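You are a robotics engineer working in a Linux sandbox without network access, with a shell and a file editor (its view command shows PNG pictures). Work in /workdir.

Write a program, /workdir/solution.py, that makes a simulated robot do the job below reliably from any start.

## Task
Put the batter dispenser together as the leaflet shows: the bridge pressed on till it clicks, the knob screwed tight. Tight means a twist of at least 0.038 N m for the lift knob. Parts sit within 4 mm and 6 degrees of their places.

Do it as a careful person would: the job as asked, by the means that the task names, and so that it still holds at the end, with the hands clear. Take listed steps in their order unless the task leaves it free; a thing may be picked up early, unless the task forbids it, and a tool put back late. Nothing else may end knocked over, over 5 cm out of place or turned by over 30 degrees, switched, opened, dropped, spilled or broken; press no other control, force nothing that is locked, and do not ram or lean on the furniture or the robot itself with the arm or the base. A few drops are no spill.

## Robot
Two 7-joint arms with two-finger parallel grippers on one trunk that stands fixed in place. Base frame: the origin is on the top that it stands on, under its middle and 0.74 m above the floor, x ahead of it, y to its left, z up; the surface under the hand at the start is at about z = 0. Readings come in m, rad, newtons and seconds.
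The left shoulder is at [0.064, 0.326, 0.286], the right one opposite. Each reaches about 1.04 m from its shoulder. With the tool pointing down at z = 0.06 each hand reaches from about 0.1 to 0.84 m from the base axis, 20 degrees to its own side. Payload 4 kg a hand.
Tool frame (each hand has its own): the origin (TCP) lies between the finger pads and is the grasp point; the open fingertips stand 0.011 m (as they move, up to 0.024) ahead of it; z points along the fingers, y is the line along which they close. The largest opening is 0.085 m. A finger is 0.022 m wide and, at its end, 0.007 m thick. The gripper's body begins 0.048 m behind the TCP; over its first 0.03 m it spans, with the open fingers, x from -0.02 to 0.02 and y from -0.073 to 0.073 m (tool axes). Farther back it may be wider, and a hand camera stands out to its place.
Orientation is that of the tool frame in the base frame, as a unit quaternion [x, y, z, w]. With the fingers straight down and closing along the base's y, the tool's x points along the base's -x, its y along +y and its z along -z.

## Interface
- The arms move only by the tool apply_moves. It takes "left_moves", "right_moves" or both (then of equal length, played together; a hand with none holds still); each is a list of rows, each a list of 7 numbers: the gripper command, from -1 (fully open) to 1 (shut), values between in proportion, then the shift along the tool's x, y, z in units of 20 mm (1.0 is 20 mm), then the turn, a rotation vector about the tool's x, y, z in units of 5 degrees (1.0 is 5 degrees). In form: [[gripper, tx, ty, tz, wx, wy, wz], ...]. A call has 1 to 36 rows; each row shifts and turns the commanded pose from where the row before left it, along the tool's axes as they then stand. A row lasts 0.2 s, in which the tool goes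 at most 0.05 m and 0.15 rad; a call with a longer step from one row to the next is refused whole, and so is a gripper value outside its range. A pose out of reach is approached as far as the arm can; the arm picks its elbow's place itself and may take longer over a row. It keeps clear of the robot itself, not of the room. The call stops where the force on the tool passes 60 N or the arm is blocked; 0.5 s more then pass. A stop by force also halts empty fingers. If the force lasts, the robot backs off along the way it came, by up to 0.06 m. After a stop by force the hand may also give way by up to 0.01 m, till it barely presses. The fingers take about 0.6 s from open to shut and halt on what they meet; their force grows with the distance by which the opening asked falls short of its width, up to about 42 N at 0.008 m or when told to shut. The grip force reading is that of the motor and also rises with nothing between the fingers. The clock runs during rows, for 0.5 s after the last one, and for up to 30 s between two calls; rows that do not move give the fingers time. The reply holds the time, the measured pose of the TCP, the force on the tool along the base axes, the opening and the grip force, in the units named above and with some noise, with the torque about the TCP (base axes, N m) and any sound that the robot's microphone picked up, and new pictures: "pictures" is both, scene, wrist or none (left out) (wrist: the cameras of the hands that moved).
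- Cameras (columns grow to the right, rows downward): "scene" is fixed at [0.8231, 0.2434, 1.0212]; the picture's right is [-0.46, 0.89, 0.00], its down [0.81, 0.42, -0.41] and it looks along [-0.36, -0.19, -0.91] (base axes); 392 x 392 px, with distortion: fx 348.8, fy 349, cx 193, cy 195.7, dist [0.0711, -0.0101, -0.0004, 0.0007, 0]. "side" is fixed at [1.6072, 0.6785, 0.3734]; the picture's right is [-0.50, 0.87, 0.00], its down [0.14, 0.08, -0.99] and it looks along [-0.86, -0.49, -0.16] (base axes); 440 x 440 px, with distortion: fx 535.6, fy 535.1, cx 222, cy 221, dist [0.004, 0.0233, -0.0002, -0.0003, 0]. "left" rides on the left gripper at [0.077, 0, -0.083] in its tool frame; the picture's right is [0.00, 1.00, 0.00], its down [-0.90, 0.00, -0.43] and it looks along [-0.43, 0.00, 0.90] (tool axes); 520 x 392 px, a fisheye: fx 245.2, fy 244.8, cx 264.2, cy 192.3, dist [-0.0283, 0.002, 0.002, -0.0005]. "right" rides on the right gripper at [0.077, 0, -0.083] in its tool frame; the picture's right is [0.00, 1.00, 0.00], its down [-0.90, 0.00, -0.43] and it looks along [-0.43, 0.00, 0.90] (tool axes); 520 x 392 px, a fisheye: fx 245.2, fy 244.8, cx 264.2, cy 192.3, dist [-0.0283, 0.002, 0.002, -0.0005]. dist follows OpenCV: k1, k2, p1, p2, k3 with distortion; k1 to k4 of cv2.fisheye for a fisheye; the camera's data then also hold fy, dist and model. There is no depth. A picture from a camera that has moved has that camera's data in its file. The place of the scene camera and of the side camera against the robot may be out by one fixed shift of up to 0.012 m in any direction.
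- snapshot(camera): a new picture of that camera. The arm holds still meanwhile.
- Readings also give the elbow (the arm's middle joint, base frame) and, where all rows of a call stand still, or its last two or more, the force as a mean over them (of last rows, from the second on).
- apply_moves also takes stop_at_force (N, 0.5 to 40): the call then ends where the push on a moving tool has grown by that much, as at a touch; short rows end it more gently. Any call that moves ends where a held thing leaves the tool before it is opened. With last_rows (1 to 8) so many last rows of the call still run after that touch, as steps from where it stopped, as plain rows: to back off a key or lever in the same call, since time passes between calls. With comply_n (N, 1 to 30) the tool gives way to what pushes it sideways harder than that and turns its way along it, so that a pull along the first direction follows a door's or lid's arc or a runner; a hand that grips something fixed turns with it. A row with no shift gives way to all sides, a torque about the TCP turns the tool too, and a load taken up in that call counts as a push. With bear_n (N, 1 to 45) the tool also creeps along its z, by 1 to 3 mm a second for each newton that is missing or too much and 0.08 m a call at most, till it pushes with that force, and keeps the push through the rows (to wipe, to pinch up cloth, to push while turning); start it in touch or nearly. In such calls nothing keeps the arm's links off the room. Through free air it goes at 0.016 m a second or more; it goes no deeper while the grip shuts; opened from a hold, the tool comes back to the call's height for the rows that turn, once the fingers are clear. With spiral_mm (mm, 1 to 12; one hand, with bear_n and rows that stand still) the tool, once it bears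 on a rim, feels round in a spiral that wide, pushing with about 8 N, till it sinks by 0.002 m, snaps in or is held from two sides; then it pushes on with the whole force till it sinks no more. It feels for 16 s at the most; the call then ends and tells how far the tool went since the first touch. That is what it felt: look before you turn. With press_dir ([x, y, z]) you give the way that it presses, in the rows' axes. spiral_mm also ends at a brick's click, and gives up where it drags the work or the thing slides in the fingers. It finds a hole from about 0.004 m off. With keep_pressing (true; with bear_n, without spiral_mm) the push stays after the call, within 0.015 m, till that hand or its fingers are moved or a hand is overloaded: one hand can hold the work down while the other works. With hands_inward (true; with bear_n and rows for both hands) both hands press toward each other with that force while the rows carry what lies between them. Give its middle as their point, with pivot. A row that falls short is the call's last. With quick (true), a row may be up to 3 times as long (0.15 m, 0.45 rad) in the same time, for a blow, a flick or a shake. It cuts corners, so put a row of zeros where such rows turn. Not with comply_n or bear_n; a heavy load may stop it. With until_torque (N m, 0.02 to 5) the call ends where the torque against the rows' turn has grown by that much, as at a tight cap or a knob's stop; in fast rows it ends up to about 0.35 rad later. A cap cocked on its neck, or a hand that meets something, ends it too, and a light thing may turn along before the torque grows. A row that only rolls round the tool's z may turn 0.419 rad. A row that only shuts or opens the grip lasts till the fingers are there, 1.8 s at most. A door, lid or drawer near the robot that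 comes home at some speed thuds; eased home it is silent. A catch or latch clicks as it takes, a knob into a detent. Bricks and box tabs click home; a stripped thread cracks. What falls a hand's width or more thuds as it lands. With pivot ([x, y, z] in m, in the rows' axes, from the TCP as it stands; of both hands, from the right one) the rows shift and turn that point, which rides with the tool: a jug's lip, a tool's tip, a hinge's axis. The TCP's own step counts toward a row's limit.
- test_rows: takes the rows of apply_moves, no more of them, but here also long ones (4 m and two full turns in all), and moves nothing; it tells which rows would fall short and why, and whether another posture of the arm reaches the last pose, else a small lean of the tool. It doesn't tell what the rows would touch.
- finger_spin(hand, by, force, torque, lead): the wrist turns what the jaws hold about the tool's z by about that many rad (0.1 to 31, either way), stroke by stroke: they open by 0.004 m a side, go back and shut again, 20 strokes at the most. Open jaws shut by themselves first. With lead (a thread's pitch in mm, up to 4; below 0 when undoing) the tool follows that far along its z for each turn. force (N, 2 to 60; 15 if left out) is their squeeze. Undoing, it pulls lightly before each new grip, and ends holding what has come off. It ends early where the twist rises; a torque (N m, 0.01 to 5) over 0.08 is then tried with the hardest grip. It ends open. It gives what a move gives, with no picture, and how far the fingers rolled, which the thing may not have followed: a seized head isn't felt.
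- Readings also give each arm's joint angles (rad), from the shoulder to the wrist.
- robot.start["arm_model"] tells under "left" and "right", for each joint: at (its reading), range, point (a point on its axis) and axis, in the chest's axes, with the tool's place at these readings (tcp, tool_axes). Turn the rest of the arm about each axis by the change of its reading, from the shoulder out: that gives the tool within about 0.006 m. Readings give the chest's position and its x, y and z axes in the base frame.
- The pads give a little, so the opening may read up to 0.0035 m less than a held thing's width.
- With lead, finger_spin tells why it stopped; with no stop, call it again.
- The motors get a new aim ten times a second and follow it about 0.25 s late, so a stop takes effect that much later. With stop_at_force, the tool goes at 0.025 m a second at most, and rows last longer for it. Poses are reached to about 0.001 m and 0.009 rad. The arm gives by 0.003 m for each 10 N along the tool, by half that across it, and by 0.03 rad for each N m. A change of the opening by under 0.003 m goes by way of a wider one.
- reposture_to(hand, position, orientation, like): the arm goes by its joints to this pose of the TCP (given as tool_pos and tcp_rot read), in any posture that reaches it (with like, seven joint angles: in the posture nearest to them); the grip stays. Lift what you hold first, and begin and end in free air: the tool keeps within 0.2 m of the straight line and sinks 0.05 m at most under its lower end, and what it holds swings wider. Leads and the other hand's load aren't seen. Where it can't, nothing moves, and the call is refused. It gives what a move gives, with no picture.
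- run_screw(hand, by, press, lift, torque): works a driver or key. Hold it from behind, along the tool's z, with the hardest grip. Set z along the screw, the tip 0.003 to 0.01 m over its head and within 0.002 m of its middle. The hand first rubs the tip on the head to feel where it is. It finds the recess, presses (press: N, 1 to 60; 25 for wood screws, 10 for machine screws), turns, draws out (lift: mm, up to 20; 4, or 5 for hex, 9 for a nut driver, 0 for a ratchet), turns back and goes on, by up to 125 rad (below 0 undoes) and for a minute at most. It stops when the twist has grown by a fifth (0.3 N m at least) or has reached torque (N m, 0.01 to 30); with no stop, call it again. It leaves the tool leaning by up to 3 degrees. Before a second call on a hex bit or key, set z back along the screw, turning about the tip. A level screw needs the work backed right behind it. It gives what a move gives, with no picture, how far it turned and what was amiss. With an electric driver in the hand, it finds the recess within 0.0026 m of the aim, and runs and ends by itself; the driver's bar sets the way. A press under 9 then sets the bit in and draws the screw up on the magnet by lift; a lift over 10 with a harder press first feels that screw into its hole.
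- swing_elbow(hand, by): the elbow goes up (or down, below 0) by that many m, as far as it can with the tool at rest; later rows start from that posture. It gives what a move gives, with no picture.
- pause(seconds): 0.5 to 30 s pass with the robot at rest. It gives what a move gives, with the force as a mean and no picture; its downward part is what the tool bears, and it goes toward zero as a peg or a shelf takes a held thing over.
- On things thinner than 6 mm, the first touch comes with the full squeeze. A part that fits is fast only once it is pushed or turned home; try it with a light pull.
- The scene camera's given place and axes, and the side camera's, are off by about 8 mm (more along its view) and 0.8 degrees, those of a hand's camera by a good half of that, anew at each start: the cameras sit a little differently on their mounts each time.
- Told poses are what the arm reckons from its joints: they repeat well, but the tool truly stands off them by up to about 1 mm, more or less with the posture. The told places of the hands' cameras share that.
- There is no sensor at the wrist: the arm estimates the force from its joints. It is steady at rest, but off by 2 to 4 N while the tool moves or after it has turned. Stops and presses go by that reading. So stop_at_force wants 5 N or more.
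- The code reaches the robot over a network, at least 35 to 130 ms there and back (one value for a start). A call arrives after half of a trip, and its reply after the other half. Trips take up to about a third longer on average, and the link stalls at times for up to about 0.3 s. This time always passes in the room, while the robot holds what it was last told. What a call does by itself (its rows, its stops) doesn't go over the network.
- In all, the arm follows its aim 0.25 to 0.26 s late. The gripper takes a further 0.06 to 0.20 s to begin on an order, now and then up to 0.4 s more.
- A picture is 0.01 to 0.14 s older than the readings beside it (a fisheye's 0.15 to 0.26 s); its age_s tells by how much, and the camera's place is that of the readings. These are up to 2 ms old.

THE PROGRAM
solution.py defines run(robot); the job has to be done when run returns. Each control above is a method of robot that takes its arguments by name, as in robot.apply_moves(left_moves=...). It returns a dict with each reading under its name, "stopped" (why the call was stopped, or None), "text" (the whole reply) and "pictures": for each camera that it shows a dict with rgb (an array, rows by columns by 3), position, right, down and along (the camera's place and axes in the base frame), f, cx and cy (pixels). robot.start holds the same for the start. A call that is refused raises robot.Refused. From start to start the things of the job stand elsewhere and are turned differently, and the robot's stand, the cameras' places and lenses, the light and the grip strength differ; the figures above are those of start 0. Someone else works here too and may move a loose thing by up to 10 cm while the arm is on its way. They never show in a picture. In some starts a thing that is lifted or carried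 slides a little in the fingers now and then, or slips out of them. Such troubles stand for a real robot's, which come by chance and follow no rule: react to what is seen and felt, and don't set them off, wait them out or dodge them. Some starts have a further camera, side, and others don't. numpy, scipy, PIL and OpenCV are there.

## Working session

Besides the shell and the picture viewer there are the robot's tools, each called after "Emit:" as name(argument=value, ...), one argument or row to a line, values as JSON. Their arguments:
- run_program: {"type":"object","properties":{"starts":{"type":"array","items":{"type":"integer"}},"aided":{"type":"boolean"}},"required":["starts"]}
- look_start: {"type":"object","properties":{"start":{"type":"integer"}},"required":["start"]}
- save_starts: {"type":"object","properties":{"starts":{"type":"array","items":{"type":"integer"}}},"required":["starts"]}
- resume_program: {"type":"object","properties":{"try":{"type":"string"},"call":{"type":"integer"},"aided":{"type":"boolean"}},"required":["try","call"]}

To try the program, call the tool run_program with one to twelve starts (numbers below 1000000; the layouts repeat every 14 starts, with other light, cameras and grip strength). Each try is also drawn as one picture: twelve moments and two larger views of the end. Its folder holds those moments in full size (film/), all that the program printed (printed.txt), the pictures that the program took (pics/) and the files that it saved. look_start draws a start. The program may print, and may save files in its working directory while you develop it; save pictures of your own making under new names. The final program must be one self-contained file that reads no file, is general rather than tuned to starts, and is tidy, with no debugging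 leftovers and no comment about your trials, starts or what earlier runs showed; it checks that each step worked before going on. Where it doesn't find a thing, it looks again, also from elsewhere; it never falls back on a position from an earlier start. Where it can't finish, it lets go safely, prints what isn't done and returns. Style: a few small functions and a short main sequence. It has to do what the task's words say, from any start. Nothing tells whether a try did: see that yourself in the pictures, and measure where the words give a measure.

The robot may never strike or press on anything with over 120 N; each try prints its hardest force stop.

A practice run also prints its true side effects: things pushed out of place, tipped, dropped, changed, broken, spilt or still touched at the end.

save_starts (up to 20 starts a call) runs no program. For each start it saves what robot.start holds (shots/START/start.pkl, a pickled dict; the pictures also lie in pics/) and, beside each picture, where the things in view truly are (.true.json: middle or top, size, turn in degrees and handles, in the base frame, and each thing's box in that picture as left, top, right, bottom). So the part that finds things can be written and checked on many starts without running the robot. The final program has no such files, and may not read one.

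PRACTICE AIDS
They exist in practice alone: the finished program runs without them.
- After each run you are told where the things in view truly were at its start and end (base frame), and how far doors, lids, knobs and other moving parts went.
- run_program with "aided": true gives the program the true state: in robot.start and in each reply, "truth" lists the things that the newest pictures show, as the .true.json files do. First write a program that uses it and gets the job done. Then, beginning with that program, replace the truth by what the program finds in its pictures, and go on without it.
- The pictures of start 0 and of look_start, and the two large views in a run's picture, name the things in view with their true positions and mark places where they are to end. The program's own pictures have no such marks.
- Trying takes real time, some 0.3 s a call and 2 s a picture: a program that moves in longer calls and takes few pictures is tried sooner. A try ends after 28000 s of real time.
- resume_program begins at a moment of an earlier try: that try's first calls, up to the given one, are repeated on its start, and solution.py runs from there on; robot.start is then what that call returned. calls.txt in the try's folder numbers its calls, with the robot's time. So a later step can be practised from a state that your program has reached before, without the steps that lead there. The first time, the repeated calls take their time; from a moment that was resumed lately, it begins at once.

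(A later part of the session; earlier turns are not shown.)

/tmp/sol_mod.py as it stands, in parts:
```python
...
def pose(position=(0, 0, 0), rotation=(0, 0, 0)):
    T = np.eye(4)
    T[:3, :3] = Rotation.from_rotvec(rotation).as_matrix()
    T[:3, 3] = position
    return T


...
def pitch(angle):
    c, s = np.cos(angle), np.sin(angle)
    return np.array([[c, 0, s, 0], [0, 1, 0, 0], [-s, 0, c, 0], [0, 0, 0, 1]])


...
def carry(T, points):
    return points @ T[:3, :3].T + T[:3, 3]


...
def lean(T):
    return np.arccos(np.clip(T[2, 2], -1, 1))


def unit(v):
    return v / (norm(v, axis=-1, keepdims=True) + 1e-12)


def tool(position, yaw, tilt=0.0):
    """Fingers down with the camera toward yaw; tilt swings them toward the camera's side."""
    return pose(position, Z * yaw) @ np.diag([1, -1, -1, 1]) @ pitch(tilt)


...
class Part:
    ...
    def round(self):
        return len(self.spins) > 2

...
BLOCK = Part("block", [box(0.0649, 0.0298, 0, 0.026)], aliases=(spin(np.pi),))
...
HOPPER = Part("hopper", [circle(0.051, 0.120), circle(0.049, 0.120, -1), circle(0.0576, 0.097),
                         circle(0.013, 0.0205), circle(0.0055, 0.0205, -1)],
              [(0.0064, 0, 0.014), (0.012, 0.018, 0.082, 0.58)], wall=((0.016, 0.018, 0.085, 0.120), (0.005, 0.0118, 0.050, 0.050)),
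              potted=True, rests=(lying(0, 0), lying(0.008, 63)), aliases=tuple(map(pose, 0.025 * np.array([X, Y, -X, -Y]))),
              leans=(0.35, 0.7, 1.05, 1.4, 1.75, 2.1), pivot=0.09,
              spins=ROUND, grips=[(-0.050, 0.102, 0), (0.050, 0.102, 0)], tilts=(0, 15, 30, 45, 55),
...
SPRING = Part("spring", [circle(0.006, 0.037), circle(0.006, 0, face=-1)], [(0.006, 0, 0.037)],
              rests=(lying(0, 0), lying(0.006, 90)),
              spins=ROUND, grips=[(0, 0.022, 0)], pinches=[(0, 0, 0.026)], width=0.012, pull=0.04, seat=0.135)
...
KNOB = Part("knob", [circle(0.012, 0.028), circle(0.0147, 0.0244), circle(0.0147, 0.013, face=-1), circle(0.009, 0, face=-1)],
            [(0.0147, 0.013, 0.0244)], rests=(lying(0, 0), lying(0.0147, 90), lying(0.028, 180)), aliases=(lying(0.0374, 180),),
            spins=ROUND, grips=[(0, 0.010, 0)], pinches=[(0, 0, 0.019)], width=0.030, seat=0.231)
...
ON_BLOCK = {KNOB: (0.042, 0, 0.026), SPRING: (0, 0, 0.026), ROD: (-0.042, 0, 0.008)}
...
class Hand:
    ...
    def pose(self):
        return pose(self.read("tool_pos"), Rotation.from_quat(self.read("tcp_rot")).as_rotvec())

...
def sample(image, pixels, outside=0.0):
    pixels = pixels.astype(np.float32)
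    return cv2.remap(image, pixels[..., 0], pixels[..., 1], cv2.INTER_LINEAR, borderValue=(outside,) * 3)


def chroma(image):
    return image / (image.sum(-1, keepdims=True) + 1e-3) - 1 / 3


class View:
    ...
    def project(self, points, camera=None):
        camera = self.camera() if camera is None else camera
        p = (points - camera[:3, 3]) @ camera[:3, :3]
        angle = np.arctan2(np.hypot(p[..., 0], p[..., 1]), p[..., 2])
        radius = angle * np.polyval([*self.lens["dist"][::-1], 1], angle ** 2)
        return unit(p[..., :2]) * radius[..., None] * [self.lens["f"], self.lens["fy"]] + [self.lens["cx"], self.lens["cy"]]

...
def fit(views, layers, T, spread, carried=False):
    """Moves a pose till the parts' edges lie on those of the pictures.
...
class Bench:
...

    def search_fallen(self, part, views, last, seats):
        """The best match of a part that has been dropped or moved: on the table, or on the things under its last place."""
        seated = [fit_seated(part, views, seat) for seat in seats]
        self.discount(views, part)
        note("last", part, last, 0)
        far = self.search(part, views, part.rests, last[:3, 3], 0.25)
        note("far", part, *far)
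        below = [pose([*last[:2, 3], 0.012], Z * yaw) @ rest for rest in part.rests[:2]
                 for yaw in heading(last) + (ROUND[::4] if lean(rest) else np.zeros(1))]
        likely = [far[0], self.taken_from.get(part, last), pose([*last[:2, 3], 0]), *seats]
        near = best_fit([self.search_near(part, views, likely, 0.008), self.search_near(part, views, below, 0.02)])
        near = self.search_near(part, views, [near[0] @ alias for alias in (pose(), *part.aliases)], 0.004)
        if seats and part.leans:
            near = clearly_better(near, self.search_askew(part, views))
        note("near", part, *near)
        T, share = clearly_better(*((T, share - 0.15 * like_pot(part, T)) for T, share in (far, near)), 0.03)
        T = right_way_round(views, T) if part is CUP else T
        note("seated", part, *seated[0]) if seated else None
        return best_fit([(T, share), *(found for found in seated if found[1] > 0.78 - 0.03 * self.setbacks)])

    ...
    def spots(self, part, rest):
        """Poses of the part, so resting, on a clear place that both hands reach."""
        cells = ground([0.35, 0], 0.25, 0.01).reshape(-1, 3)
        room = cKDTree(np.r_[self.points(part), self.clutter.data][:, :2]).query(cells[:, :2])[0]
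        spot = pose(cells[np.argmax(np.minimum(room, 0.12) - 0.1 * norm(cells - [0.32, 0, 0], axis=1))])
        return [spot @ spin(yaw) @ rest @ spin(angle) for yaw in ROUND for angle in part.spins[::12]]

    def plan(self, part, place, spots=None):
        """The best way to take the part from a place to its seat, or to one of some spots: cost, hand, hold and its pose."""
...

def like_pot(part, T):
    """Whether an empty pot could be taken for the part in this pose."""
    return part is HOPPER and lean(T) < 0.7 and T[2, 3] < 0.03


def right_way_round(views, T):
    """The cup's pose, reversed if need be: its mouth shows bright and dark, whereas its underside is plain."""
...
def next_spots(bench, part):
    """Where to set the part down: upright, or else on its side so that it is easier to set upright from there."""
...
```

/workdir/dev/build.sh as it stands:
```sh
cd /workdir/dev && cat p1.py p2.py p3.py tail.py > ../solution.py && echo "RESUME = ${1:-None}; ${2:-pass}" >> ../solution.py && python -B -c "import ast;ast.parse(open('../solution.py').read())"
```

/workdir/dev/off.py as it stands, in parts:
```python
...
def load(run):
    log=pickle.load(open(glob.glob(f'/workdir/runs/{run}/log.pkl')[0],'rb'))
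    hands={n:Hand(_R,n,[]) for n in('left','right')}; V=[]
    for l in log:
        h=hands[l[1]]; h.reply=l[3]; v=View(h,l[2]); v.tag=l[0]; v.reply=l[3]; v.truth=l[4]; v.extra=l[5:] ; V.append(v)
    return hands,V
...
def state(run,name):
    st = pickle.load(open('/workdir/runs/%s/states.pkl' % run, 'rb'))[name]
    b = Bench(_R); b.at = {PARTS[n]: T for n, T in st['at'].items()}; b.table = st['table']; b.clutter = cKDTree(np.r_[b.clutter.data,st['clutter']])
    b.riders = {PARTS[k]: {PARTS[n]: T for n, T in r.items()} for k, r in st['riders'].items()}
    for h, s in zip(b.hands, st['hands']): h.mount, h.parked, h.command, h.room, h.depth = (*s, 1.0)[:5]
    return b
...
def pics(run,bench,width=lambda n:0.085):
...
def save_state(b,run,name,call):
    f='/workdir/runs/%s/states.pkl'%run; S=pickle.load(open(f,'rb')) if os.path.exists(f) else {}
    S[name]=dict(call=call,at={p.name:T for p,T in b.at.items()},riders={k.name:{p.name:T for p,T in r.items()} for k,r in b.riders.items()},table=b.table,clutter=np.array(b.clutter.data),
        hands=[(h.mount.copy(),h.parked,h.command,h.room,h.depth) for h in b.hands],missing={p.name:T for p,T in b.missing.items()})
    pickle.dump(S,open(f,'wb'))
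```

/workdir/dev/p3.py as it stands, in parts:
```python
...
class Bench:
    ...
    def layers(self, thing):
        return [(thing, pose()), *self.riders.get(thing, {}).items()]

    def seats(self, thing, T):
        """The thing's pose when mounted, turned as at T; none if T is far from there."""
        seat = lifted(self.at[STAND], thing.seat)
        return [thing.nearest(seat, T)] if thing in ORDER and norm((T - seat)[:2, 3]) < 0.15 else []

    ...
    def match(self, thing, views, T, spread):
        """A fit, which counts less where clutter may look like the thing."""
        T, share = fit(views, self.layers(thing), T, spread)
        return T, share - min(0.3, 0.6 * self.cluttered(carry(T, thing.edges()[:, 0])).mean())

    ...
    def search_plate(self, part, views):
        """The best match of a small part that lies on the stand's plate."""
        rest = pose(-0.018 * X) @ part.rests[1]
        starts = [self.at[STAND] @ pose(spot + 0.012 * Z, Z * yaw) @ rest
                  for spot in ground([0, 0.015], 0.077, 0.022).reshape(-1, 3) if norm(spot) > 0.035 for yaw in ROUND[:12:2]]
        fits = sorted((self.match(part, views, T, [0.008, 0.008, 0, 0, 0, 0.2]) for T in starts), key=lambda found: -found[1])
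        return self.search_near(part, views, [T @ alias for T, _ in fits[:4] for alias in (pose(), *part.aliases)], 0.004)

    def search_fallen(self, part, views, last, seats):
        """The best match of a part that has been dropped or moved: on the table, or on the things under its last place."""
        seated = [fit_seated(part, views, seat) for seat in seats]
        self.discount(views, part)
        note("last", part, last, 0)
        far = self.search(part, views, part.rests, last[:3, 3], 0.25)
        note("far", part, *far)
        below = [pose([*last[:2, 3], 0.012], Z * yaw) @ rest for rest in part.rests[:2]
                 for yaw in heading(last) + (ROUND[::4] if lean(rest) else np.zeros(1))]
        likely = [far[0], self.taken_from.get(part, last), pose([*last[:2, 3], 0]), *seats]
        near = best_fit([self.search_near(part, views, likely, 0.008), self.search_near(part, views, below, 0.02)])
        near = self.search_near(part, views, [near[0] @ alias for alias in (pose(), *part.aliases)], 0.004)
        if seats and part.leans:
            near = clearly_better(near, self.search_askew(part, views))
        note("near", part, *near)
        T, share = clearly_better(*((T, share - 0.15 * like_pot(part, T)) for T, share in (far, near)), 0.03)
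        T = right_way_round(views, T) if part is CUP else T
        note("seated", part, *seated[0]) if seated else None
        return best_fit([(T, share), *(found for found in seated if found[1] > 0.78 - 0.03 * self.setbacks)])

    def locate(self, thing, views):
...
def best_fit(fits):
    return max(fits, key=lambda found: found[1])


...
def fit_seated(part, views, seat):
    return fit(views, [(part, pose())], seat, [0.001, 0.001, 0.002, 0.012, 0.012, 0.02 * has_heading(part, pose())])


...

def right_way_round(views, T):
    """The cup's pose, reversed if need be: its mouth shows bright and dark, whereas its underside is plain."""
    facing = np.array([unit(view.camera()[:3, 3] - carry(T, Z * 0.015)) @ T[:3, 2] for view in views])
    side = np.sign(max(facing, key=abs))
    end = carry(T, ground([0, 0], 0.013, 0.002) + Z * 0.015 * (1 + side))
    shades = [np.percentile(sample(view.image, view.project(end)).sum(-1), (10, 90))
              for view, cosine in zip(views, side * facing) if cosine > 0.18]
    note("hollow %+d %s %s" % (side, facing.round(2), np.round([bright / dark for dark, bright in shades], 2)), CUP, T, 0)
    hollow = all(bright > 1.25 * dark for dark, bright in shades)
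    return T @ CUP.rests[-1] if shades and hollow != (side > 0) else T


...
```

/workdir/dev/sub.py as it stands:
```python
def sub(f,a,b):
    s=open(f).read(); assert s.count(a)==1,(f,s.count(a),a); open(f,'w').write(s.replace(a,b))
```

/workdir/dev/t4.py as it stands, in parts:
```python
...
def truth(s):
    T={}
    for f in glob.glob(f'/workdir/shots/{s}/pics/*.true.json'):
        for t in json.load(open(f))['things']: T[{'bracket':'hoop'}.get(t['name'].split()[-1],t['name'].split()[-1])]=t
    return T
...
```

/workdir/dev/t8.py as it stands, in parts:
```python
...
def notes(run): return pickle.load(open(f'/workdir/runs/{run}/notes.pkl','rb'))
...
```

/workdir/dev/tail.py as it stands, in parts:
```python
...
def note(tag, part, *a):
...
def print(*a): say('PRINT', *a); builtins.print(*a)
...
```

```bash
cd /workdir/dev; cat > t83.py <<'E'
from off import *
from off import _R
def yel(views,T):
    pts=carry(T,np.outer(np.arange(0.002,0.036,0.002),Z))[None]; out=[]
    for v in views:
        px=v.project(pts); c=chroma(sample(v.image,px))[0][sample(v.clear,px)[0]>0]
        if len(c)>8: out.append(round(float(np.median(c[:,1]-c[:,2])),2))
    return out
run='056_start163'
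b=state(run,'spring'); V=pics(run,b)
def P(c,d): d=unit(np.array(d)); return pose(c,Z*np.arctan2(d[1],d[0]))@pitch(np.pi/2)@pose(-Z*.0185)
for ns in ((411,414,417,420),(425,429,432,435),(515,518,521,524),(529,532,535,538),(468,472,475,478),(483,486,489,492)):
    vs=[V[n] for n in ns]
    print(ns,'true',yel(vs,P([.2403,-.0702,.018],[1,.05,0])),'text',yel(vs,P([.083,-.052,.019],[1,-.1,0])),'peg',yel(vs,b.at[BLOCK]@pose(ON_BLOCK[SPRING])))
print('on peg',yel([V[390],V[393]],b.at[BLOCK]@pose(ON_BLOCK[SPRING])))
for f in sorted(glob.glob('/workdir/runs/*/notes.pkl')):
    run=f.split('/')[3]
    if int(run[:3])<30: continue
    try: N=pickle.load(open(f,'rb'))
    except Exception: continue
    L=[n for n in N if n[1]=='spring' and n[0] in('far','near','locate')]
    if not L: continue
    hands,W=load(run); st=pickle.load(open(f'/workdir/runs/{run}/states.pkl','rb'))
    for h,s in zip(hands.values(),list(st.values())[-1]['hands']): h.mount=s[0]
    for n in L[:8]:
        j=n[2]; T=n[3][0]; t=W[j].truth.get('spring',{})
        print(run,n[0],j,'%.2f'%n[3][1],'off %.0f'%(1000*norm(carry(T,Z*.0185)-t.get('centre',0))),t.get('centre'),yel(W[j-3:j+1] if n[0]!='locate' else W[j:j+1],T))
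E
python t83.py
```

```text
(411, 414, 417, 420) true [0.12, 0.12, 0.08, 0.14] text [-0.04, 0.04, -0.06, -0.04] peg []
(425, 429, 432, 435) true [0.16, 0.15, 0.18, 0.14] text [0.03, -0.01, -0.05, -0.05] peg [0.01, 0.12, 0.12]
(515, 518, 521, 524) true [0.16, 0.14, 0.16, 0.17] text [-0.01, -0.04, -0.04] peg [-0.01, 0.12, 0.13]
(529, 532, 535, 538) true [0.13, 0.14, 0.17, 0.17] text [-0.04] peg [0.14, 0.13, 0.13, 0.12]
(468, 472, 475, 478) true [0.15, 0.12, 0.15, 0.15] text [-0.0, -0.05, -0.05] peg [0.09, 0.13, 0.12, 0.12]
(483, 486, 489, 492) true [0.14, 0.16, 0.16, 0.18] text [-0.04, 0.02, 0.01] peg [0.14, 0.13, 0.13, 0.13]
on peg [0.16, 0.23]
038_start86 far 45 0.52 off 170 [0.175, 0.057, 0.031] [0.0, -0.01, 0.01, 0.0]
038_start86 near 45 0.70 off 2 [0.175, 0.057, 0.031] [0.2, 0.03, 0.25, 0.25]
038_start86 locate 46 0.77 off 3 [0.175, 0.057, 0.031] [0.12]
038_start86 locate 47 0.82 off 2 [0.175, 0.057, 0.031] [0.04]
038_start87 far 51 0.35 off 122 [0.283, -0.107, 0.045] [0.01, 0.01, 0.02]
038_start87 near 51 0.86 off 4 [0.283, -0.107, 0.045] [0.24, 0.26, 0.23, 0.24]
038_start87 locate 52 0.72 off 4 [0.283, -0.107, 0.045] [0.28]
038_start87 locate 53 0.85 off 4 [0.283, -0.107, 0.045] [0.25]
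044_start115 far 51 0.90 off 2 [0.407, -0.133, 0.019] [0.19, 0.22, 0.19, 0.16]
044_start115 near 51 0.88 off 2 [0.407, -0.133, 0.019] [0.18, 0.22, 0.2, 0.15]
044_start115 locate 52 0.70 off 2 [0.407, -0.133, 0.019] [0.26]
044_start115 locate 53 0.87 off 2 [0.407, -0.133, 0.019] [0.22]
044_start123 far 45 0.32 off 239 [0.256, -0.139, 0.045] [-0.0, -0.05]
044_start123 near 45 0.89 off 2 [0.256, -0.139, 0.045] [0.19, 0.22, 0.23, 0.24]
044_start123 locate 46 0.91 off 1 [0.256, -0.139, 0.045] [0.25]
044_start123 locate 47 0.89 off 1 [0.256, -0.139, 0.045] [0.23]
```

```bash
cd /workdir/dev; python - <<'E'
from sub import sub
sub('p3.py','''        """A fit, which counts less where clutter may look like the thing."""
        T, share = fit(views, self.layers(thing), T, spread)
        return T, share''','''        """A fit, which counts less where clutter may look like the thing, and for a spring that is not brass."""
        T, share = fit(views, self.layers(thing), T, spread)
        share -= 0.3 * (thing is SPRING and not brassy(views, T))
        return T, share''')
sub('p3.py','''        seated = [fit_seated(part, views, seat) for seat in seats]
        self.discount''','''        on_stand = [fit_seated(part, views, seat) for seat in seats]
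        self.discount''')
sub('p3.py','''        note("seated", part, *seated[0]) if seated else None
        return best_fit([(T, share), *(found for found in seated if found[1] > 0.78 - 0.03 * self.setbacks)])
''','''        if part in (SPRING, KNOB) and share < 0.8:
            on_stand.append(self.search_plate(part, views))
        note("seated", part, *best_fit(on_stand)) if on_stand else None
        return best_fit([(T, share), *(found for found in on_stand if found[1] > 0.78 - 0.03 * self.setbacks)])
''')
sub('p3.py','''def right_way_round(views, T):
''','''def brassy(views, T):
    """Whether the views are yellowish along the axis of a spring in this pose."""
    axis = carry(T, np.outer(np.arange(0.002, 0.036, 0.002), Z))[None]
    tints = np.concatenate([chroma(sample(view.image, view.project(axis)))[sample(view.clear, view.project(axis)) > 0] for view in views])
    return len(tints) > 0 and np.median(tints @ [0, 1, -1]) > 0.06


def right_way_round(views, T):
''')
E
cat > t84.py <<'E'
from off import *
from off import _R
import sys, sol_mod
def nt(tag,part,*a):
    if tag in('far','near','seated'): print('    ',tag,round(a[1],2),carry(a[0],Z*.0185),flush=True)
sol_mod.note=nt
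run='056_start163'
b=state(run,'spring'); V=pics(run,b); b.setbacks=1; b.taken_from[SPRING]=b.at[BLOCK]@pose(ON_BLOCK[SPRING])
for ns in ((411,414,417,420),(425,429,432,435),(515,518,521,524),(529,532,535,538),(468,472,475,478),(483,486,489,492))[int(sys.argv[1])::2]:
    vs=[V[n] for n in ns]; t=time.time(); last=pose([*np.mean([v.tool[:2,3] for v in vs],0),.2])
    T,s=b.search_fallen(SPRING,vs,last,b.seats(SPRING,last)); print(ns,last[:2,3],'%.0fs'%(time.time()-t),round(s,2),carry(T,Z*.0185),T[:3,2],flush=True)
E
for i in 0 1; do (sleep $i; OMP_NUM_THREADS=1 python t84.py $i > /tmp/o$i) & done; wait; cat /tmp/o0 /tmp/o1; sed -n '/def spots/,/def plan/p' p3.py
```

```text
     far 0.12 [ 0.3852 -0.1528  0.0185]
     near 0.28 [ 0.392  -0.1531  0.0274]
     seated 0.9 [ 0.2408 -0.0704  0.0166]
(411, 414, 417, 420) [ 0.1705 -0.0361] 14s 0.9 [ 0.2408 -0.0704  0.0166] [0.9932 0.0544 0.1026]
     far 0.15 [ 0.3764 -0.2784  0.0185]
     near 0.62 [ 0.1814 -0.3785  0.0431]
     seated 0.86 [ 0.2403 -0.0698  0.0172]
(515, 518, 521, 524) [ 0.1385 -0.2001] 14s 0.86 [ 0.2403 -0.0698  0.0172] [0.9977 0.0132 0.0667]
     far 0.12 [ 0.3866 -0.1532  0.0185]
     near 0.62 [ 0.1819 -0.3763  0.038 ]
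     seated 0.88 [ 0.2398 -0.0706  0.0187]
(468, 472, 475, 478) [ 0.1517 -0.24  ] 13s 0.88 [ 0.2398 -0.0706  0.0187] [ 0.996   0.0817 -0.0354]
     far 0.02 [ 0.1232 -0.3358  0.0185]
     near 0.32 [ 0.1841 -0.3991  0.0411]
     seated 0.77 [ 0.2389 -0.0699  0.0172]
(425, 429, 432, 435) [ 0.0947 -0.23  ] 12s 0.77 [ 0.2389 -0.0699  0.0172] [0.9976 0.036  0.06  ]
     far 0.07 [ 0.3836 -0.1551  0.0185]
     near 0.64 [ 0.1872 -0.3788  0.04  ]
     seated 0.5 [ 0.2352 -0.073   0.0111]
(529, 532, 535, 538) [ 0.2238 -0.2382] 13s 0.64 [ 0.1872 -0.3788  0.04  ] [0.229  0.1147 0.9666]
     far 0.09 [ 0.3848 -0.1544  0.0185]
     near 0.72 [ 0.1876 -0.379   0.0469]
     seated 0.48 [ 0.0826 -0.0514  0.0193]
(483, 486, 489, 492) [ 0.2204 -0.2332] 14s 0.72 [ 0.1876 -0.379   0.0469] [ 0.1762 -0.0571  0.9827]
    def spots(self, part, rest):
        """Poses of the part, so resting, on a clear place that both hands reach."""
        cells = ground([0.35, 0], 0.25, 0.01).reshape(-1, 3)
        room = cKDTree(np.r_[self.points(part), self.clutter.data][:, :2]).query(cells[:, :2])[0]
        spot = pose(cells[np.argmax(np.minimum(room, 0.12) - 0.1 * norm(cells - [0.32, 0, 0], axis=1))])
        return [spot @ spin(yaw) @ rest @ spin(angle) for yaw in ROUND for angle in part.spins[::12]]

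    def plan(self, part, place, spots=None):
```

```bash
cd /workdir/dev; python - <<'E'
from sub import sub
sub('p3.py','''def like_pot(part, T):
    """Whether an empty pot could be taken for the part in this pose."""
    return part is HOPPER and lean(T) < 0.7 and T[2, 3] < 0.03


''','')
sub('p3.py','0.15 * like_pot(part, T)','0.15 * self.mistakable(part, T)')
sub('p3.py','''    def search_fallen(self, part, views, last, seats):
''','''    def mistakable(self, part, T):
        """Whether the block's bare peg, or an empty pot, could be taken for the part in this pose."""
        if part is SPRING:
            return norm((T - self.at[BLOCK])[:2, 3]) < 0.02
        return part is HOPPER and lean(T) < 0.7 and T[2, 3] < 0.03

    def search_fallen(self, part, views, last, seats):
''')
E
cat > t85.py <<'E'
from off import *
from off import _R
import sol_mod
def nt(tag,part,*a):
    if tag=='plan': print('   ',sorted((round(c[0]),c[1].name[0],round(np.degrees(np.arccos(-.9999*(c[3]@c[2])[2,2])))) for c in a[0])[:4])
sol_mod.note=nt
run='056_start163'
b=state(run,'spring')
for h in b.hands: h.reply={h.name+'_joint angles':np.zeros(7)}
def P(c,d): d=unit(np.array(d)); return pose(c,Z*np.arctan2(d[1],d[0]))@pitch(np.pi/2)@pose(-Z*.0185)
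for d in (1,-1):
    T=P([.2403,-.0702,.018],[d,.05*d,0]); b.at[SPRING]=T; b.plan(SPRING,T,b.spots(SPRING,pose())); s=next_spots(b,SPRING); print(d,len(s),lean(s[0]))
E
python t85.py; grep -n snapshot ../runs/056_start163/calls.txt | sed -n '62,68p'; sed -n '345,372p' ../runs/056_start163/calls.txt
```

```text
    [(116, 'l', 45), (117, 'l', 35), (128, 'r', 45), (135, 'r', 35)]
    [(116, 'l', 45), (117, 'l', 35), (128, 'r', 45), (135, 'r', 35)]
    [(13, 'l', 38), (42, 'r', 38), (177, 'l', 47), (186, 'r', 45)]
    [(13, 'l', 38), (42, 'r', 38), (177, 'l', 47), (186, 'r', 45)]
    [(13, 'l', 38), (26, 'l', 47), (34, 'r', 35), (207, 'r', 47)]
    [(13, 'l', 38), (26, 'l', 47), (34, 'r', 35), (207, 'r', 47)]
    [(12, 'l', 35), (20, 'l', 45), (27, 'l', 56), (35, 'r', 38)]
    [(12, 'l', 35), (20, 'l', 45), (27, 'l', 56), (35, 'r', 38)]
    [(12, 'l', 35), (12, 'l', 47), (13, 'l', 56), (300, 'r', 1)]
    [(12, 'l', 35), (12, 'l', 47), (13, 'l', 56), (300, 'r', 1)]
    [(12, 'l', 35), (12, 'l', 45), (12, 'l', 55), (300, 'r', 1)]
    [(12, 'l', 35), (12, 'l', 45), (12, 'l', 55), (300, 'r', 1)]
    [(12, 'l', 55), (13, 'l', 38), (13, 'l', 47), (300, 'r', 1)]
    [(12, 'l', 55), (13, 'l', 38), (13, 'l', 47), (300, 'r', 1)]
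    [(15, 'l', 47), (16, 'l', 38), (16, 'l', 56), (120, 'r', 38)]
    [(15, 'l', 47), (16, 'l', 38), (16, 'l', 56), (120, 'r', 38)]
    [(96, 'r', 35), (300, 'l', 25), (300, 'l', 25), (300, 'l', 45)]
    [(96, 'r', 35), (300, 'l', 125), (300, 'l', 135), (300, 'l', 145)]
    [(105, 'r', 35), (124, 'r', 45), (300, 'l', 25), (300, 'l', 25)]
    [(105, 'r', 35), (124, 'r', 45), (300, 'l', 125), (300, 'l', 135)]
    [(94, 'r', 35), (149, 'r', 47), (300, 'l', 25), (300, 'l', 25)]
    [(94, 'r', 35), (149, 'r', 47), (300, 'l', 125), (300, 'l', 135)]
    [(49, 'r', 38), (144, 'r', 47), (300, 'l', 25), (300, 'l', 25)]
    [(49, 'r', 38), (144, 'r', 47), (300, 'l', 125), (300, 'l', 135)]
    [(45, 'r', 35), (46, 'r', 47), (51, 'r', 56), (300, 'l', 25)]
    [(45, 'r', 35), (46, 'r', 47), (51, 'r', 56), (300, 'l', 125)]
    [(42, 'r', 38), (44, 'r', 45), (51, 'r', 55), (300, 'l', 25)]
    [(42, 'r', 38), (44, 'r', 45), (51, 'r', 55), (300, 'l', 125)]
    [(38, 'l', 38), (40, 'r', 35), (42, 'r', 45), (51, 'r', 55)]
    [(38, 'l', 38), (40, 'r', 35), (42, 'r', 45), (51, 'r', 55)]
    [(44, 'r', 47), (46, 'r', 38), (53, 'l', 35), (59, 'r', 56)]
    [(44, 'r', 47), (46, 'r', 38), (53, 'l', 35), (59, 'r', 56)]
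    [(122, 'l', 47), (123, 'l', 38), (123, 'r', 47), (138, 'r', 38)]
    [(122, 'l', 47), (123, 'l', 38), (123, 'r', 47), (138, 'r', 38)]
    [(254, 'l', 45), (259, 'r', 45), (300, 'l', 60), (300, 'r', 1)]
    [(254, 'l', 45), (259, 'r', 45), (300, 'l', 125), (300, 'r', 1)]
    [(111, 'l', 47), (115, 'r', 47), (146, 'l', 38), (164, 'r', 38)]
    [(111, 'l', 47), (115, 'r', 47), (146, 'l', 38), (164, 'r', 38)]
    [(24, 'l', 38), (26, 'l', 47), (27, 'r', 56), (28, 'l', 56)]
    [(24, 'l', 38), (26, 'l', 47), (27, 'r', 56), (28, 'l', 56)]
    [(15, 'l', 35), (33, 'r', 35), (33, 'r', 45), (38, 'l', 45)]
    [(15, 'l', 35), (33, 'r', 35), (33, 'r', 45), (38, 'l', 45)]
    [(17, 'l', 38), (35, 'r', 38), (46, 'r', 47), (52, 'l', 47)]
    [(17, 'l', 38), (35, 'r', 38), (46, 'r', 47), (52, 'l', 47)]
    [(107, 'l', 38), (124, 'r', 38), (125, 'r', 47), (128, 'r', 56)]
    [(107, 'l', 38), (124, 'r', 38), (125, 'r', 47), (128, 'r', 56)]
    [(129, 'l', 35), (132, 'r', 47), (133, 'r', 56), (134, 'l', 47)]
    [(129, 'l', 35), (132, 'r', 47), (133, 'r', 56), (134, 'l', 47)]
    [(37, 'l', 38), (54, 'r', 38), (133, 'l', 47), (136, 'r', 47)]
    [(37, 'l', 38), (54, 'r', 38), (133, 'l', 47), (136, 'r', 47)]
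1 22 1.5707963267948966
    [(92, 'l', 45), (114, 'l', 60), (116, 'l', 52), (300, 'r', 48)]
    [(92, 'l', 45), (114, 'l', 60), (116, 'l', 52), (300, 'r', 48)]
    [(13, 'l', 38), (42, 'r', 38), (177, 'l', 47), (186, 'r', 45)]
    [(13, 'l', 38), (42, 'r', 38), (177, 'l', 47), (186, 'r', 45)]
    [(13, 'l', 38), (26, 'l', 47), (34, 'r', 35), (207, 'r', 47)]
    [(13, 'l', 38), (26, 'l', 47), (34, 'r', 35), (207, 'r', 47)]
    [(12, 'l', 35), (20, 'l', 45), (27, 'l', 56), (35, 'r', 38)]
    [(12, 'l', 35), (20, 'l', 45), (27, 'l', 56), (35, 'r', 38)]
    [(12, 'l', 35), (12, 'l', 47), (13, 'l', 56), (300, 'r', 1)]
    [(12, 'l', 35), (12, 'l', 47), (13, 'l', 56), (300, 'r', 1)]
    [(12, 'l', 35), (12, 'l', 45), (12, 'l', 55), (300, 'r', 1)]
    [(12, 'l', 35), (12, 'l', 45), (12, 'l', 55), (300, 'r', 1)]
    [(12, 'l', 55), (13, 'l', 38), (13, 'l', 47), (300, 'r', 1)]
    [(12, 'l', 55), (13, 'l', 38), (13, 'l', 47), (300, 'r', 1)]
    [(15, 'l', 47), (16, 'l', 38), (16, 'l', 56), (120, 'r', 38)]
    [(15, 'l', 47), (16, 'l', 38), (16, 'l', 56), (120, 'r', 38)]
    [(96, 'r', 35), (300, 'l', 25), (300, 'l', 25), (300, 'l', 45)]
    [(96, 'r', 35), (300, 'l', 125), (300, 'l', 135), (300, 'l', 145)]
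    [(105, 'r', 35), (124, 'r', 45), (300, 'l', 25), (300, 'l', 25)]
    [(105, 'r', 35), (124, 'r', 45), (300, 'l', 125), (300, 'l', 135)]
    [(94, 'r', 35), (149, 'r', 47), (300, 'l', 25), (300, 'l', 25)]
    [(94, 'r', 35), (149, 'r', 47), (300, 'l', 125), (300, 'l', 135)]
    [(49, 'r', 38), (144, 'r', 47), (300, 'l', 25), (300, 'l', 25)]
    [(49, 'r', 38), (144, 'r', 47), (300, 'l', 125), (300, 'l', 135)]
    [(45, 'r', 35), (46, 'r', 47), (51, 'r', 56), (300, 'l', 25)]
    [(45, 'r', 35), (46, 'r', 47), (51, 'r', 56), (300, 'l', 125)]
    [(42, 'r', 38), (44, 'r', 45), (51, 'r', 55), (300, 'l', 25)]
    [(42, 'r', 38), (44, 'r', 45), (51, 'r', 55), (300, 'l', 125)]
    [(38, 'l', 38), (40, 'r', 35), (42, 'r', 45), (51, 'r', 55)]
    [(38, 'l', 38), (40, 'r', 35), (42, 'r', 45), (51, 'r', 55)]
    [(44, 'r', 47), (46, 'r', 38), (53, 'l', 35), (59, 'r', 56)]
    [(44, 'r', 47), (46, 'r', 38), (53, 'l', 35), (59, 'r', 56)]
    [(122, 'l', 47), (123, 'l', 38), (123, 'r', 47), (138, 'r', 38)]
    [(122, 'l', 47), (123, 'l', 38), (123, 'r', 47), (138, 'r', 38)]
    [(254, 'l', 45), (259, 'r', 45), (300, 'l', 60), (300, 'r', 1)]
    [(254, 'l', 45), (259, 'r', 45), (300, 'l', 125), (300, 'r', 1)]
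    [(111, 'l', 47), (115, 'r', 47), (146, 'l', 38), (164, 'r', 38)]
    [(111, 'l', 47), (115, 'r', 47), (146, 'l', 38), (164, 'r', 38)]
    [(24, 'l', 38), (26, 'l', 47), (27, 'r', 56), (28, 'l', 56)]
    [(24, 'l', 38), (26, 'l', 47), (27, 'r', 56), (28, 'l', 56)]
    [(15, 'l', 35), (33, 'r', 35), (33, 'r', 45), (38, 'l', 45)]
    [(15, 'l', 35), (33, 'r', 35), (33, 'r', 45), (38, 'l', 45)]
    [(17, 'l', 38), (35, 'r', 38), (46, 'r', 47), (52, 'l', 47)]
    [(17, 'l', 38), (35, 'r', 38), (46, 'r', 47), (52, 'l', 47)]
    [(107, 'l', 38), (124, 'r', 38), (125, 'r', 47), (128, 'r', 56)]
    [(107, 'l', 38), (124, 'r', 38), (125, 'r', 47), (128, 'r', 56)]
    [(129, 'l', 35), (132, 'r', 47), (133, 'r', 56), (134, 'l', 47)]
    [(129, 'l', 35), (132, 'r', 47), (133, 'r', 56), (134, 'l', 47)]
    [(37, 'l', 38), (54, 'r', 38), (133, 'l', 47), (136, 'r', 47)]
    [(37, 'l', 38), (54, 'r', 38), (133, 'l', 47), (136, 'r', 47)]
-1 22 1.5707963267948966
368:368 759.2 s snapshot
371:371 762.2 s snapshot
374:374 765.2 s snapshot
379:379 773.6 s snapshot
382:382 776.0 s snapshot
385:385 779.5 s snapshot
388:388 781.9 s snapshot
345 715.1 s snapshot
346 717.7 s apply_moves
347 718.7 s pause
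348 718.8 s snapshot
349 720.0 s apply_moves
350 722.7 s apply_moves
351 723.5 s apply_moves
352 724.2 s apply_moves
353 725.4 s apply_moves
354 726.7 s apply_moves
355 728.0 s apply_moves
356 735.5 s apply_moves
357 743.7 s apply_moves
358 746.6 s apply_moves
359 747.6 s apply_moves
360 749.5 s apply_moves
361 750.9 s apply_moves
362 754.7 s reposture_to
363 755.5 s apply_moves
364 756.5 s pause
365 756.5 s snapshot
366 758.1 s apply_moves
367 759.1 s pause
368 759.2 s snapshot
369 761.1 s apply_moves
370 762.1 s pause
371 762.2 s snapshot
372 764.1 s apply_moves
```

```bash
cd /workdir/dev; python - <<'E'
from off import *
from off import _R
run='056_start163'
b=state(run,'spring'); b.missing[SPRING]=pose([.185,-.089,.25]); save_state(b,run,'spring',361); print([(h.room,h.depth) for h in b.hands], b.riders[BLOCK].keys().__len__())
E
sh build.sh "('056_start163','spring')" "STOP='bridge'"
```

```text
[(np.float64(0.5450000000000013), np.float64(0.5550000000000008)), (np.float64(0.5449999999999999), np.float64(0.5550000000000008))] 1
```

Emit:
resume_program(
  try="056_start163",
  call=361,
  aided=true,
)

```text
start 163: the program ran to its end; ended at 1981 s after 486 calls; force stops 0; side effects: none; picture: runs/057_start163/film.png
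truly, at the start (base frame, m): dispenser stand middle [0.172, -0.012, 0.089], turned -94.0 degrees; drip cup middle [0.126, -0.142, 0.015], turned -26.0 degrees; hoop bracket middle [0.024, 0.195, 0.017], turned -91.0 degrees; batter hopper middle [0.299, 0.218, 0.06], turned -15.0 degrees; valve rod middle [0.167, -0.337, 0.096], turned -71.0 degrees; valve spring middle [0.181, -0.377, 0.045], turned -71.0 degrees; guide bridge middle [0.294, -0.172, 0.014], turned 101.0 degrees; lift knob middle [0.195, -0.417, 0.04], turned -71.0 degrees; leaflet middle [0.482, -0.084, 0.133], turned -95.0 degrees; parts block middle [0.181, -0.377, 0.023], turned -71.0 degrees
truly, at the end (base frame, m): dispenser stand middle [0.172, -0.012, 0.089], turned -94.0 degrees; drip cup middle [0.157, -0.01, 0.027], turned -117.0 degrees; hoop bracket middle [0.175, -0.012, 0.156], turned -94.0 degrees; batter hopper middle [0.159, -0.01, 0.113], turned -32.0 degrees; valve rod middle [0.158, -0.01, 0.145], turned -63.0 degrees; valve spring middle [0.159, -0.01, 0.153], turned -122.0 degrees; guide bridge middle [0.294, -0.172, 0.014], turned 101.0 degrees; lift knob middle [0.195, -0.416, 0.04], turned -71.0 degrees
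Trying again: the hand did not get to the spring.
Trying again: the hand did not get to the spring.
Trying again: the hand did not get to the spring.
Trying again: the hand did not get to the spring.
Trying again: the spring slipped out.
Trying again: the spring slipped out.
```

```bash
cd /workdir; cp dev/final_v3.py solution.py; cut -c1-230 runs/057_start163/dev.txt | grep -v "^$" | awk '!/^plan/ || !p {print} {p=/^plan/}' | head -90
```

```text
== spring from call 361
last spring #375 v3 0.00 ERR[-56. -18. 250.] lean 0/90
far spring #375 v3 0.30 ERR[-240. -248.    1.] lean 0/90
near spring #375 v3 0.88 ERR[-1.  0. -1.] lean 81/90
seated spring #375 v3 0.42 ERR[-85.  59. 136.] lean 0/90
plan spring left cost 58.9 tilt 61
locate spring #381 v4 0.87 ERR[ 0.  0. -1.] lean 81/90
locate spring #384 v5 0.93 ERR[-4. -0. -1.] lean 81/90
   #386 793s apply_moves locate spring stopped in row 11 (left hand): the force on the tool changed by as much as was asked; the commanded pose now lies on the row's line, as far along as the tool got
plan spring left cost 62.7 tilt 61
locate spring #394 v6 0.88 ERR[ 0.  1. -1.] lean 81/90
locate spring #397 v7 0.94 ERR[ 0.  1. -1.] lean 81/90
   #399 818s apply_moves locate spring stopped in row 10 (left hand): the force on the tool changed by as much as was asked; the commanded pose now lies on the row's line, as far along as the tool got
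plan spring left cost 62.0 tilt 61
locate spring #407 v8 0.94 ERR[-0.  1. -1.] lean 81/90
locate spring #410 v9 0.91 ERR[-4.  1. -1.] lean 81/90
   #412 842s apply_moves locate spring stopped in row 10 (left hand): the force on the tool changed by as much as was asked; the commanded pose now lies on the row's line, as far along as the tool got
plan spring left cost 71.6 tilt 61
locate spring #420 v10 0.91 ERR[-0.  1. -1.] lean 81/90
locate spring #423 v11 0.92 ERR[ 0.  1. -1.] lean 81/90
   #425 867s apply_moves locate spring stopped in row 10 (left hand): the force on the tool changed by as much as was asked; the commanded pose now lies on the row's line, as far along as the tool got
PRINT Trying again: the hand did not get to the spring.
   truth {'name': 'valve spring', 'centre': [0.241, -0.072, 0.018], 'size': [0.013, 0.013, 0.037], 'yaw': -87.0, 'tilt': 90, 'foot_top_z': [0.01, 0.026]}
   truth {'name': 'valve spring', 'centre': [0.241, -0.072, 0.018], 'size': [0.013, 0.013, 0.037], 'yaw': -87.0, 'tilt': 90, 'foot_top_z': [0.01, 0.026]}
plan spring left cost 66.5 tilt 61
locate spring #435 v12 0.91 ERR[ 0.  1. -1.] lean 81/90
locate spring #438 v13 0.80 ERR[ 1.  0. -1.] lean 81/90
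   #440 924s apply_moves locate spring stopped in row 11 (left hand): the force on the tool changed by as much as was asked; the commanded pose now lies on the row's line, as far along as the tool got
plan spring left cost 28.3 tilt 101
   #445 934s apply_moves plan spring left hand out of reach, approached as far as the arm can: row 2 (row 2: the arm would meet the other arm; short by 0.006 m and 0.0 rad)
   #446 937s apply_moves plan spring left hand out of reach, approached as far as the arm can: row 1 (row 1: the arm would meet the other arm; short by 0.009 m and 0.0 rad)
locate spring #448 v14 0.92 ERR[ 1.  0. -1.] lean 81/90
   #449 945s apply_moves locate spring left hand out of reach, approached as far as the arm can: row 6 (row 6: the arm would meet the other arm; short by 0.015 m and 0.0 rad)
locate spring #451 v15 0.70 ERR[-2.  0. -1.] lean 81/90
   #453 951s apply_moves locate spring stopped in row 13 (left hand): the force on the tool changed by as much as was asked; the commanded pose now lies on the row's line, as far along as the tool got
   #454 952s apply_moves locate spring left hand out of reach, approached as far as the arm can: row 2 (row 2: the arm would meet the other arm; short by 0.017 m and 0.0 rad)
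plan spring left cost 34.9 tilt 61
locate spring #461 v16 0.89 ERR[ 1.  0. -1.] lean 81/90
locate spring #464 v17 0.70 ERR[ 1.  0. -1.] lean 81/90
   #466 978s apply_moves locate spring stopped in row 11 (left hand): the force on the tool changed by as much as was asked; the commanded pose now lies on the row's line, as far along as the tool got
plan spring right cost 27.4 tilt 61
locate spring #476 v18 0.91 ERR[-1.  0. -1.] lean 81/90
locate spring #479 v19 0.84 ERR[-0.  0. -1.] lean 81/90
   #481 1018s apply_moves locate spring stopped in row 10 (right hand): the force on the tool changed by as much as was asked; the commanded pose now lies on the row's line, as far along as the tool got
PRINT Trying again: the hand did not get to the spring.
   truth {'name': 'valve spring', 'centre': [0.241, -0.072, 0.018], 'size': [0.013, 0.013, 0.037], 'yaw': -87.0, 'tilt': 90, 'foot_top_z': [0.01, 0.026]}
   truth {'name': 'valve spring', 'centre': [0.241, -0.072, 0.018], 'size': [0.013, 0.013, 0.037], 'yaw': -87.0, 'tilt': 90, 'foot_top_z': [0.01, 0.026]}
plan spring left cost 76.2 tilt 61
locate spring #494 v20 0.89 ERR[ 1.  1. -1.] lean 81/90
locate spring #497 v21 0.67 ERR[ 1.  0. -1.] lean 81/90
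   #499 1085s apply_moves locate spring stopped in row 10 (left hand): the force on the tool changed by as much as was asked; the commanded pose now lies on the row's line, as far along as the tool got
plan spring left cost 28.4 tilt 101
   #504 1095s apply_moves plan spring left hand out of reach, approached as far as the arm can: row 2 (row 2: the arm would meet the other arm; short by 0.006 m and 0.0 rad)
   #505 1098s apply_moves plan spring left hand out of reach, approached as far as the arm can: row 1 (row 1: the arm would meet the other arm; short by 0.009 m and 0.0 rad)
locate spring #507 v22 0.91 ERR[ 0.  0. -1.] lean 81/90
   #508 1106s apply_moves locate spring left hand out of reach, approached as far as the arm can: row 6 (row 6: the arm would meet the other arm; short by 0.017 m and 0.0 rad)
locate spring #510 v23 0.73 ERR[ 2.  1. -1.] lean 81/90
   #512 1112s apply_moves locate spring stopped in row 14 (left hand): the force on the tool changed by as much as was asked; the commanded pose now lies on the row's line, as far along as the tool got
   #513 1115s apply_moves locate spring left hand out of reach, approached as far as the arm can: row 2 (row 2: the arm would meet the other arm; short by 0.008 m and 0.0 rad)
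plan spring left cost 34.0 tilt 101
   #517 1132s apply_moves plan spring left hand out of reach, approached as far as the arm can: row 2 (row 2: the arm would meet the other arm; short by 0.01 m and 0.0 rad)
   #518 1132s apply_moves plan spring left hand out of reach, approached as far as the arm can: row 1 (row 1: the arm would meet the other arm; short by 0.026 m and 0.0 rad)
locate spring #520 v24 0.86 ERR[-0. -0. -1.] lean 81/90
   #521 1142s apply_moves locate spring left hand out of reach, approached as far as the arm can: row 7 (row 7: the arm would meet the other arm; short by 0.019 m and 0.0 rad)
locate spring #523 v25 0.79 ERR[-1.  1. -1.] lean 81/90
   #525 1148s apply_moves locate spring stopped in row 14 (left hand): the force on the tool changed by as much as was asked; the commanded pose now lies on the row's line, as far along as the tool got
   #526 1149s apply_moves locate spring left hand out of reach, approached as far as the arm can: row 2 (row 2: the arm would meet the other arm; short by 0.02 m and 0.0 rad)
plan spring right cost 51.8 tilt 61
locate spring #535 v26 0.90 ERR[-1. -0. -1.] lean 81/90
locate spring #538 v27 0.74 ERR[-0.  0. -1.] lean 81/90
   #540 1186s apply_moves locate spring stopped in row 11 (right hand): the force on the tool changed by as much as was asked; the commanded pose now lies on the row's line, as far along as the tool got
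PRINT Trying again: the hand did not get to the spring.
   truth {'name': 'valve spring', 'centre': [0.241, -0.072, 0.018], 'size': [0.013, 0.013, 0.037], 'yaw': -87.0, 'tilt': 90, 'foot_top_z': [0.01, 0.026]}
   truth {'name': 'valve spring', 'centre': [0.241, -0.072, 0.018], 'size': [0.013, 0.013, 0.037], 'yaw': -87.0, 'tilt': 90, 'foot_top_z': [0.01, 0.026]}
plan spring left cost 85.0 tilt 61
locate spring #550 v28 0.89 ERR[-1.  0. -1.] lean 81/90
locate spring #553 v29 0.81 ERR[-0.  0. -1.] lean 81/90
   #555 1236s apply_moves locate spring stopped in row 10 (right hand): the force on the tool changed by as much as was asked; the commanded pose now lies on the row's line, as far along as the tool got
plan spring left cost 39.9 tilt 101
   #563 1262s apply_moves plan spring left hand out of reach, approached as far as the arm can: row 3 (row 3: the arm would meet the other arm; short by 0.02 m and 0.017 rad)
   #564 1263s apply_moves plan spring left hand out of reach, approached as far as the arm can: row 1 (row 1: the arm would meet the other arm; short by 0.028 m and 0.017 rad)
locate spring #566 v30 0.92 ERR[ 1.  0. -1.] lean 81/90
   #567 1271s apply_moves locate spring left hand out of reach, approached as far as the arm can: row 7 (row 7: the arm would meet the other arm; short by 0.017 m and 0.0 rad)
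locate spring #569 v31 0.76 ERR[ 2.  0. -1.] lean 81/90
   #571 1277s apply_moves locate spring stopped in row 14 (left hand): the force on the tool changed by as much as was asked; the commanded pose now lies on the row's line, as far along as the tool got
   #572 1280s apply_moves locate spring left hand out of reach, approached as far as the arm can: row 2 (row 2: the arm would meet the other arm; short by 0.008 m and 0.0 rad)
plan spring right cost 35.9 tilt 61
locate spring #581 v32 0.85 ERR[-0.  0. -1.] lean 81/90
locate spring #584 v33 0.84 ERR[-0.  0. -1.] lean 81/90
   #586 1319s apply_moves locate spring stopped in row 11 (right hand): the force on the tool changed by as much as was asked; the commanded pose now lies on the row's line, as far along as the tool got
```

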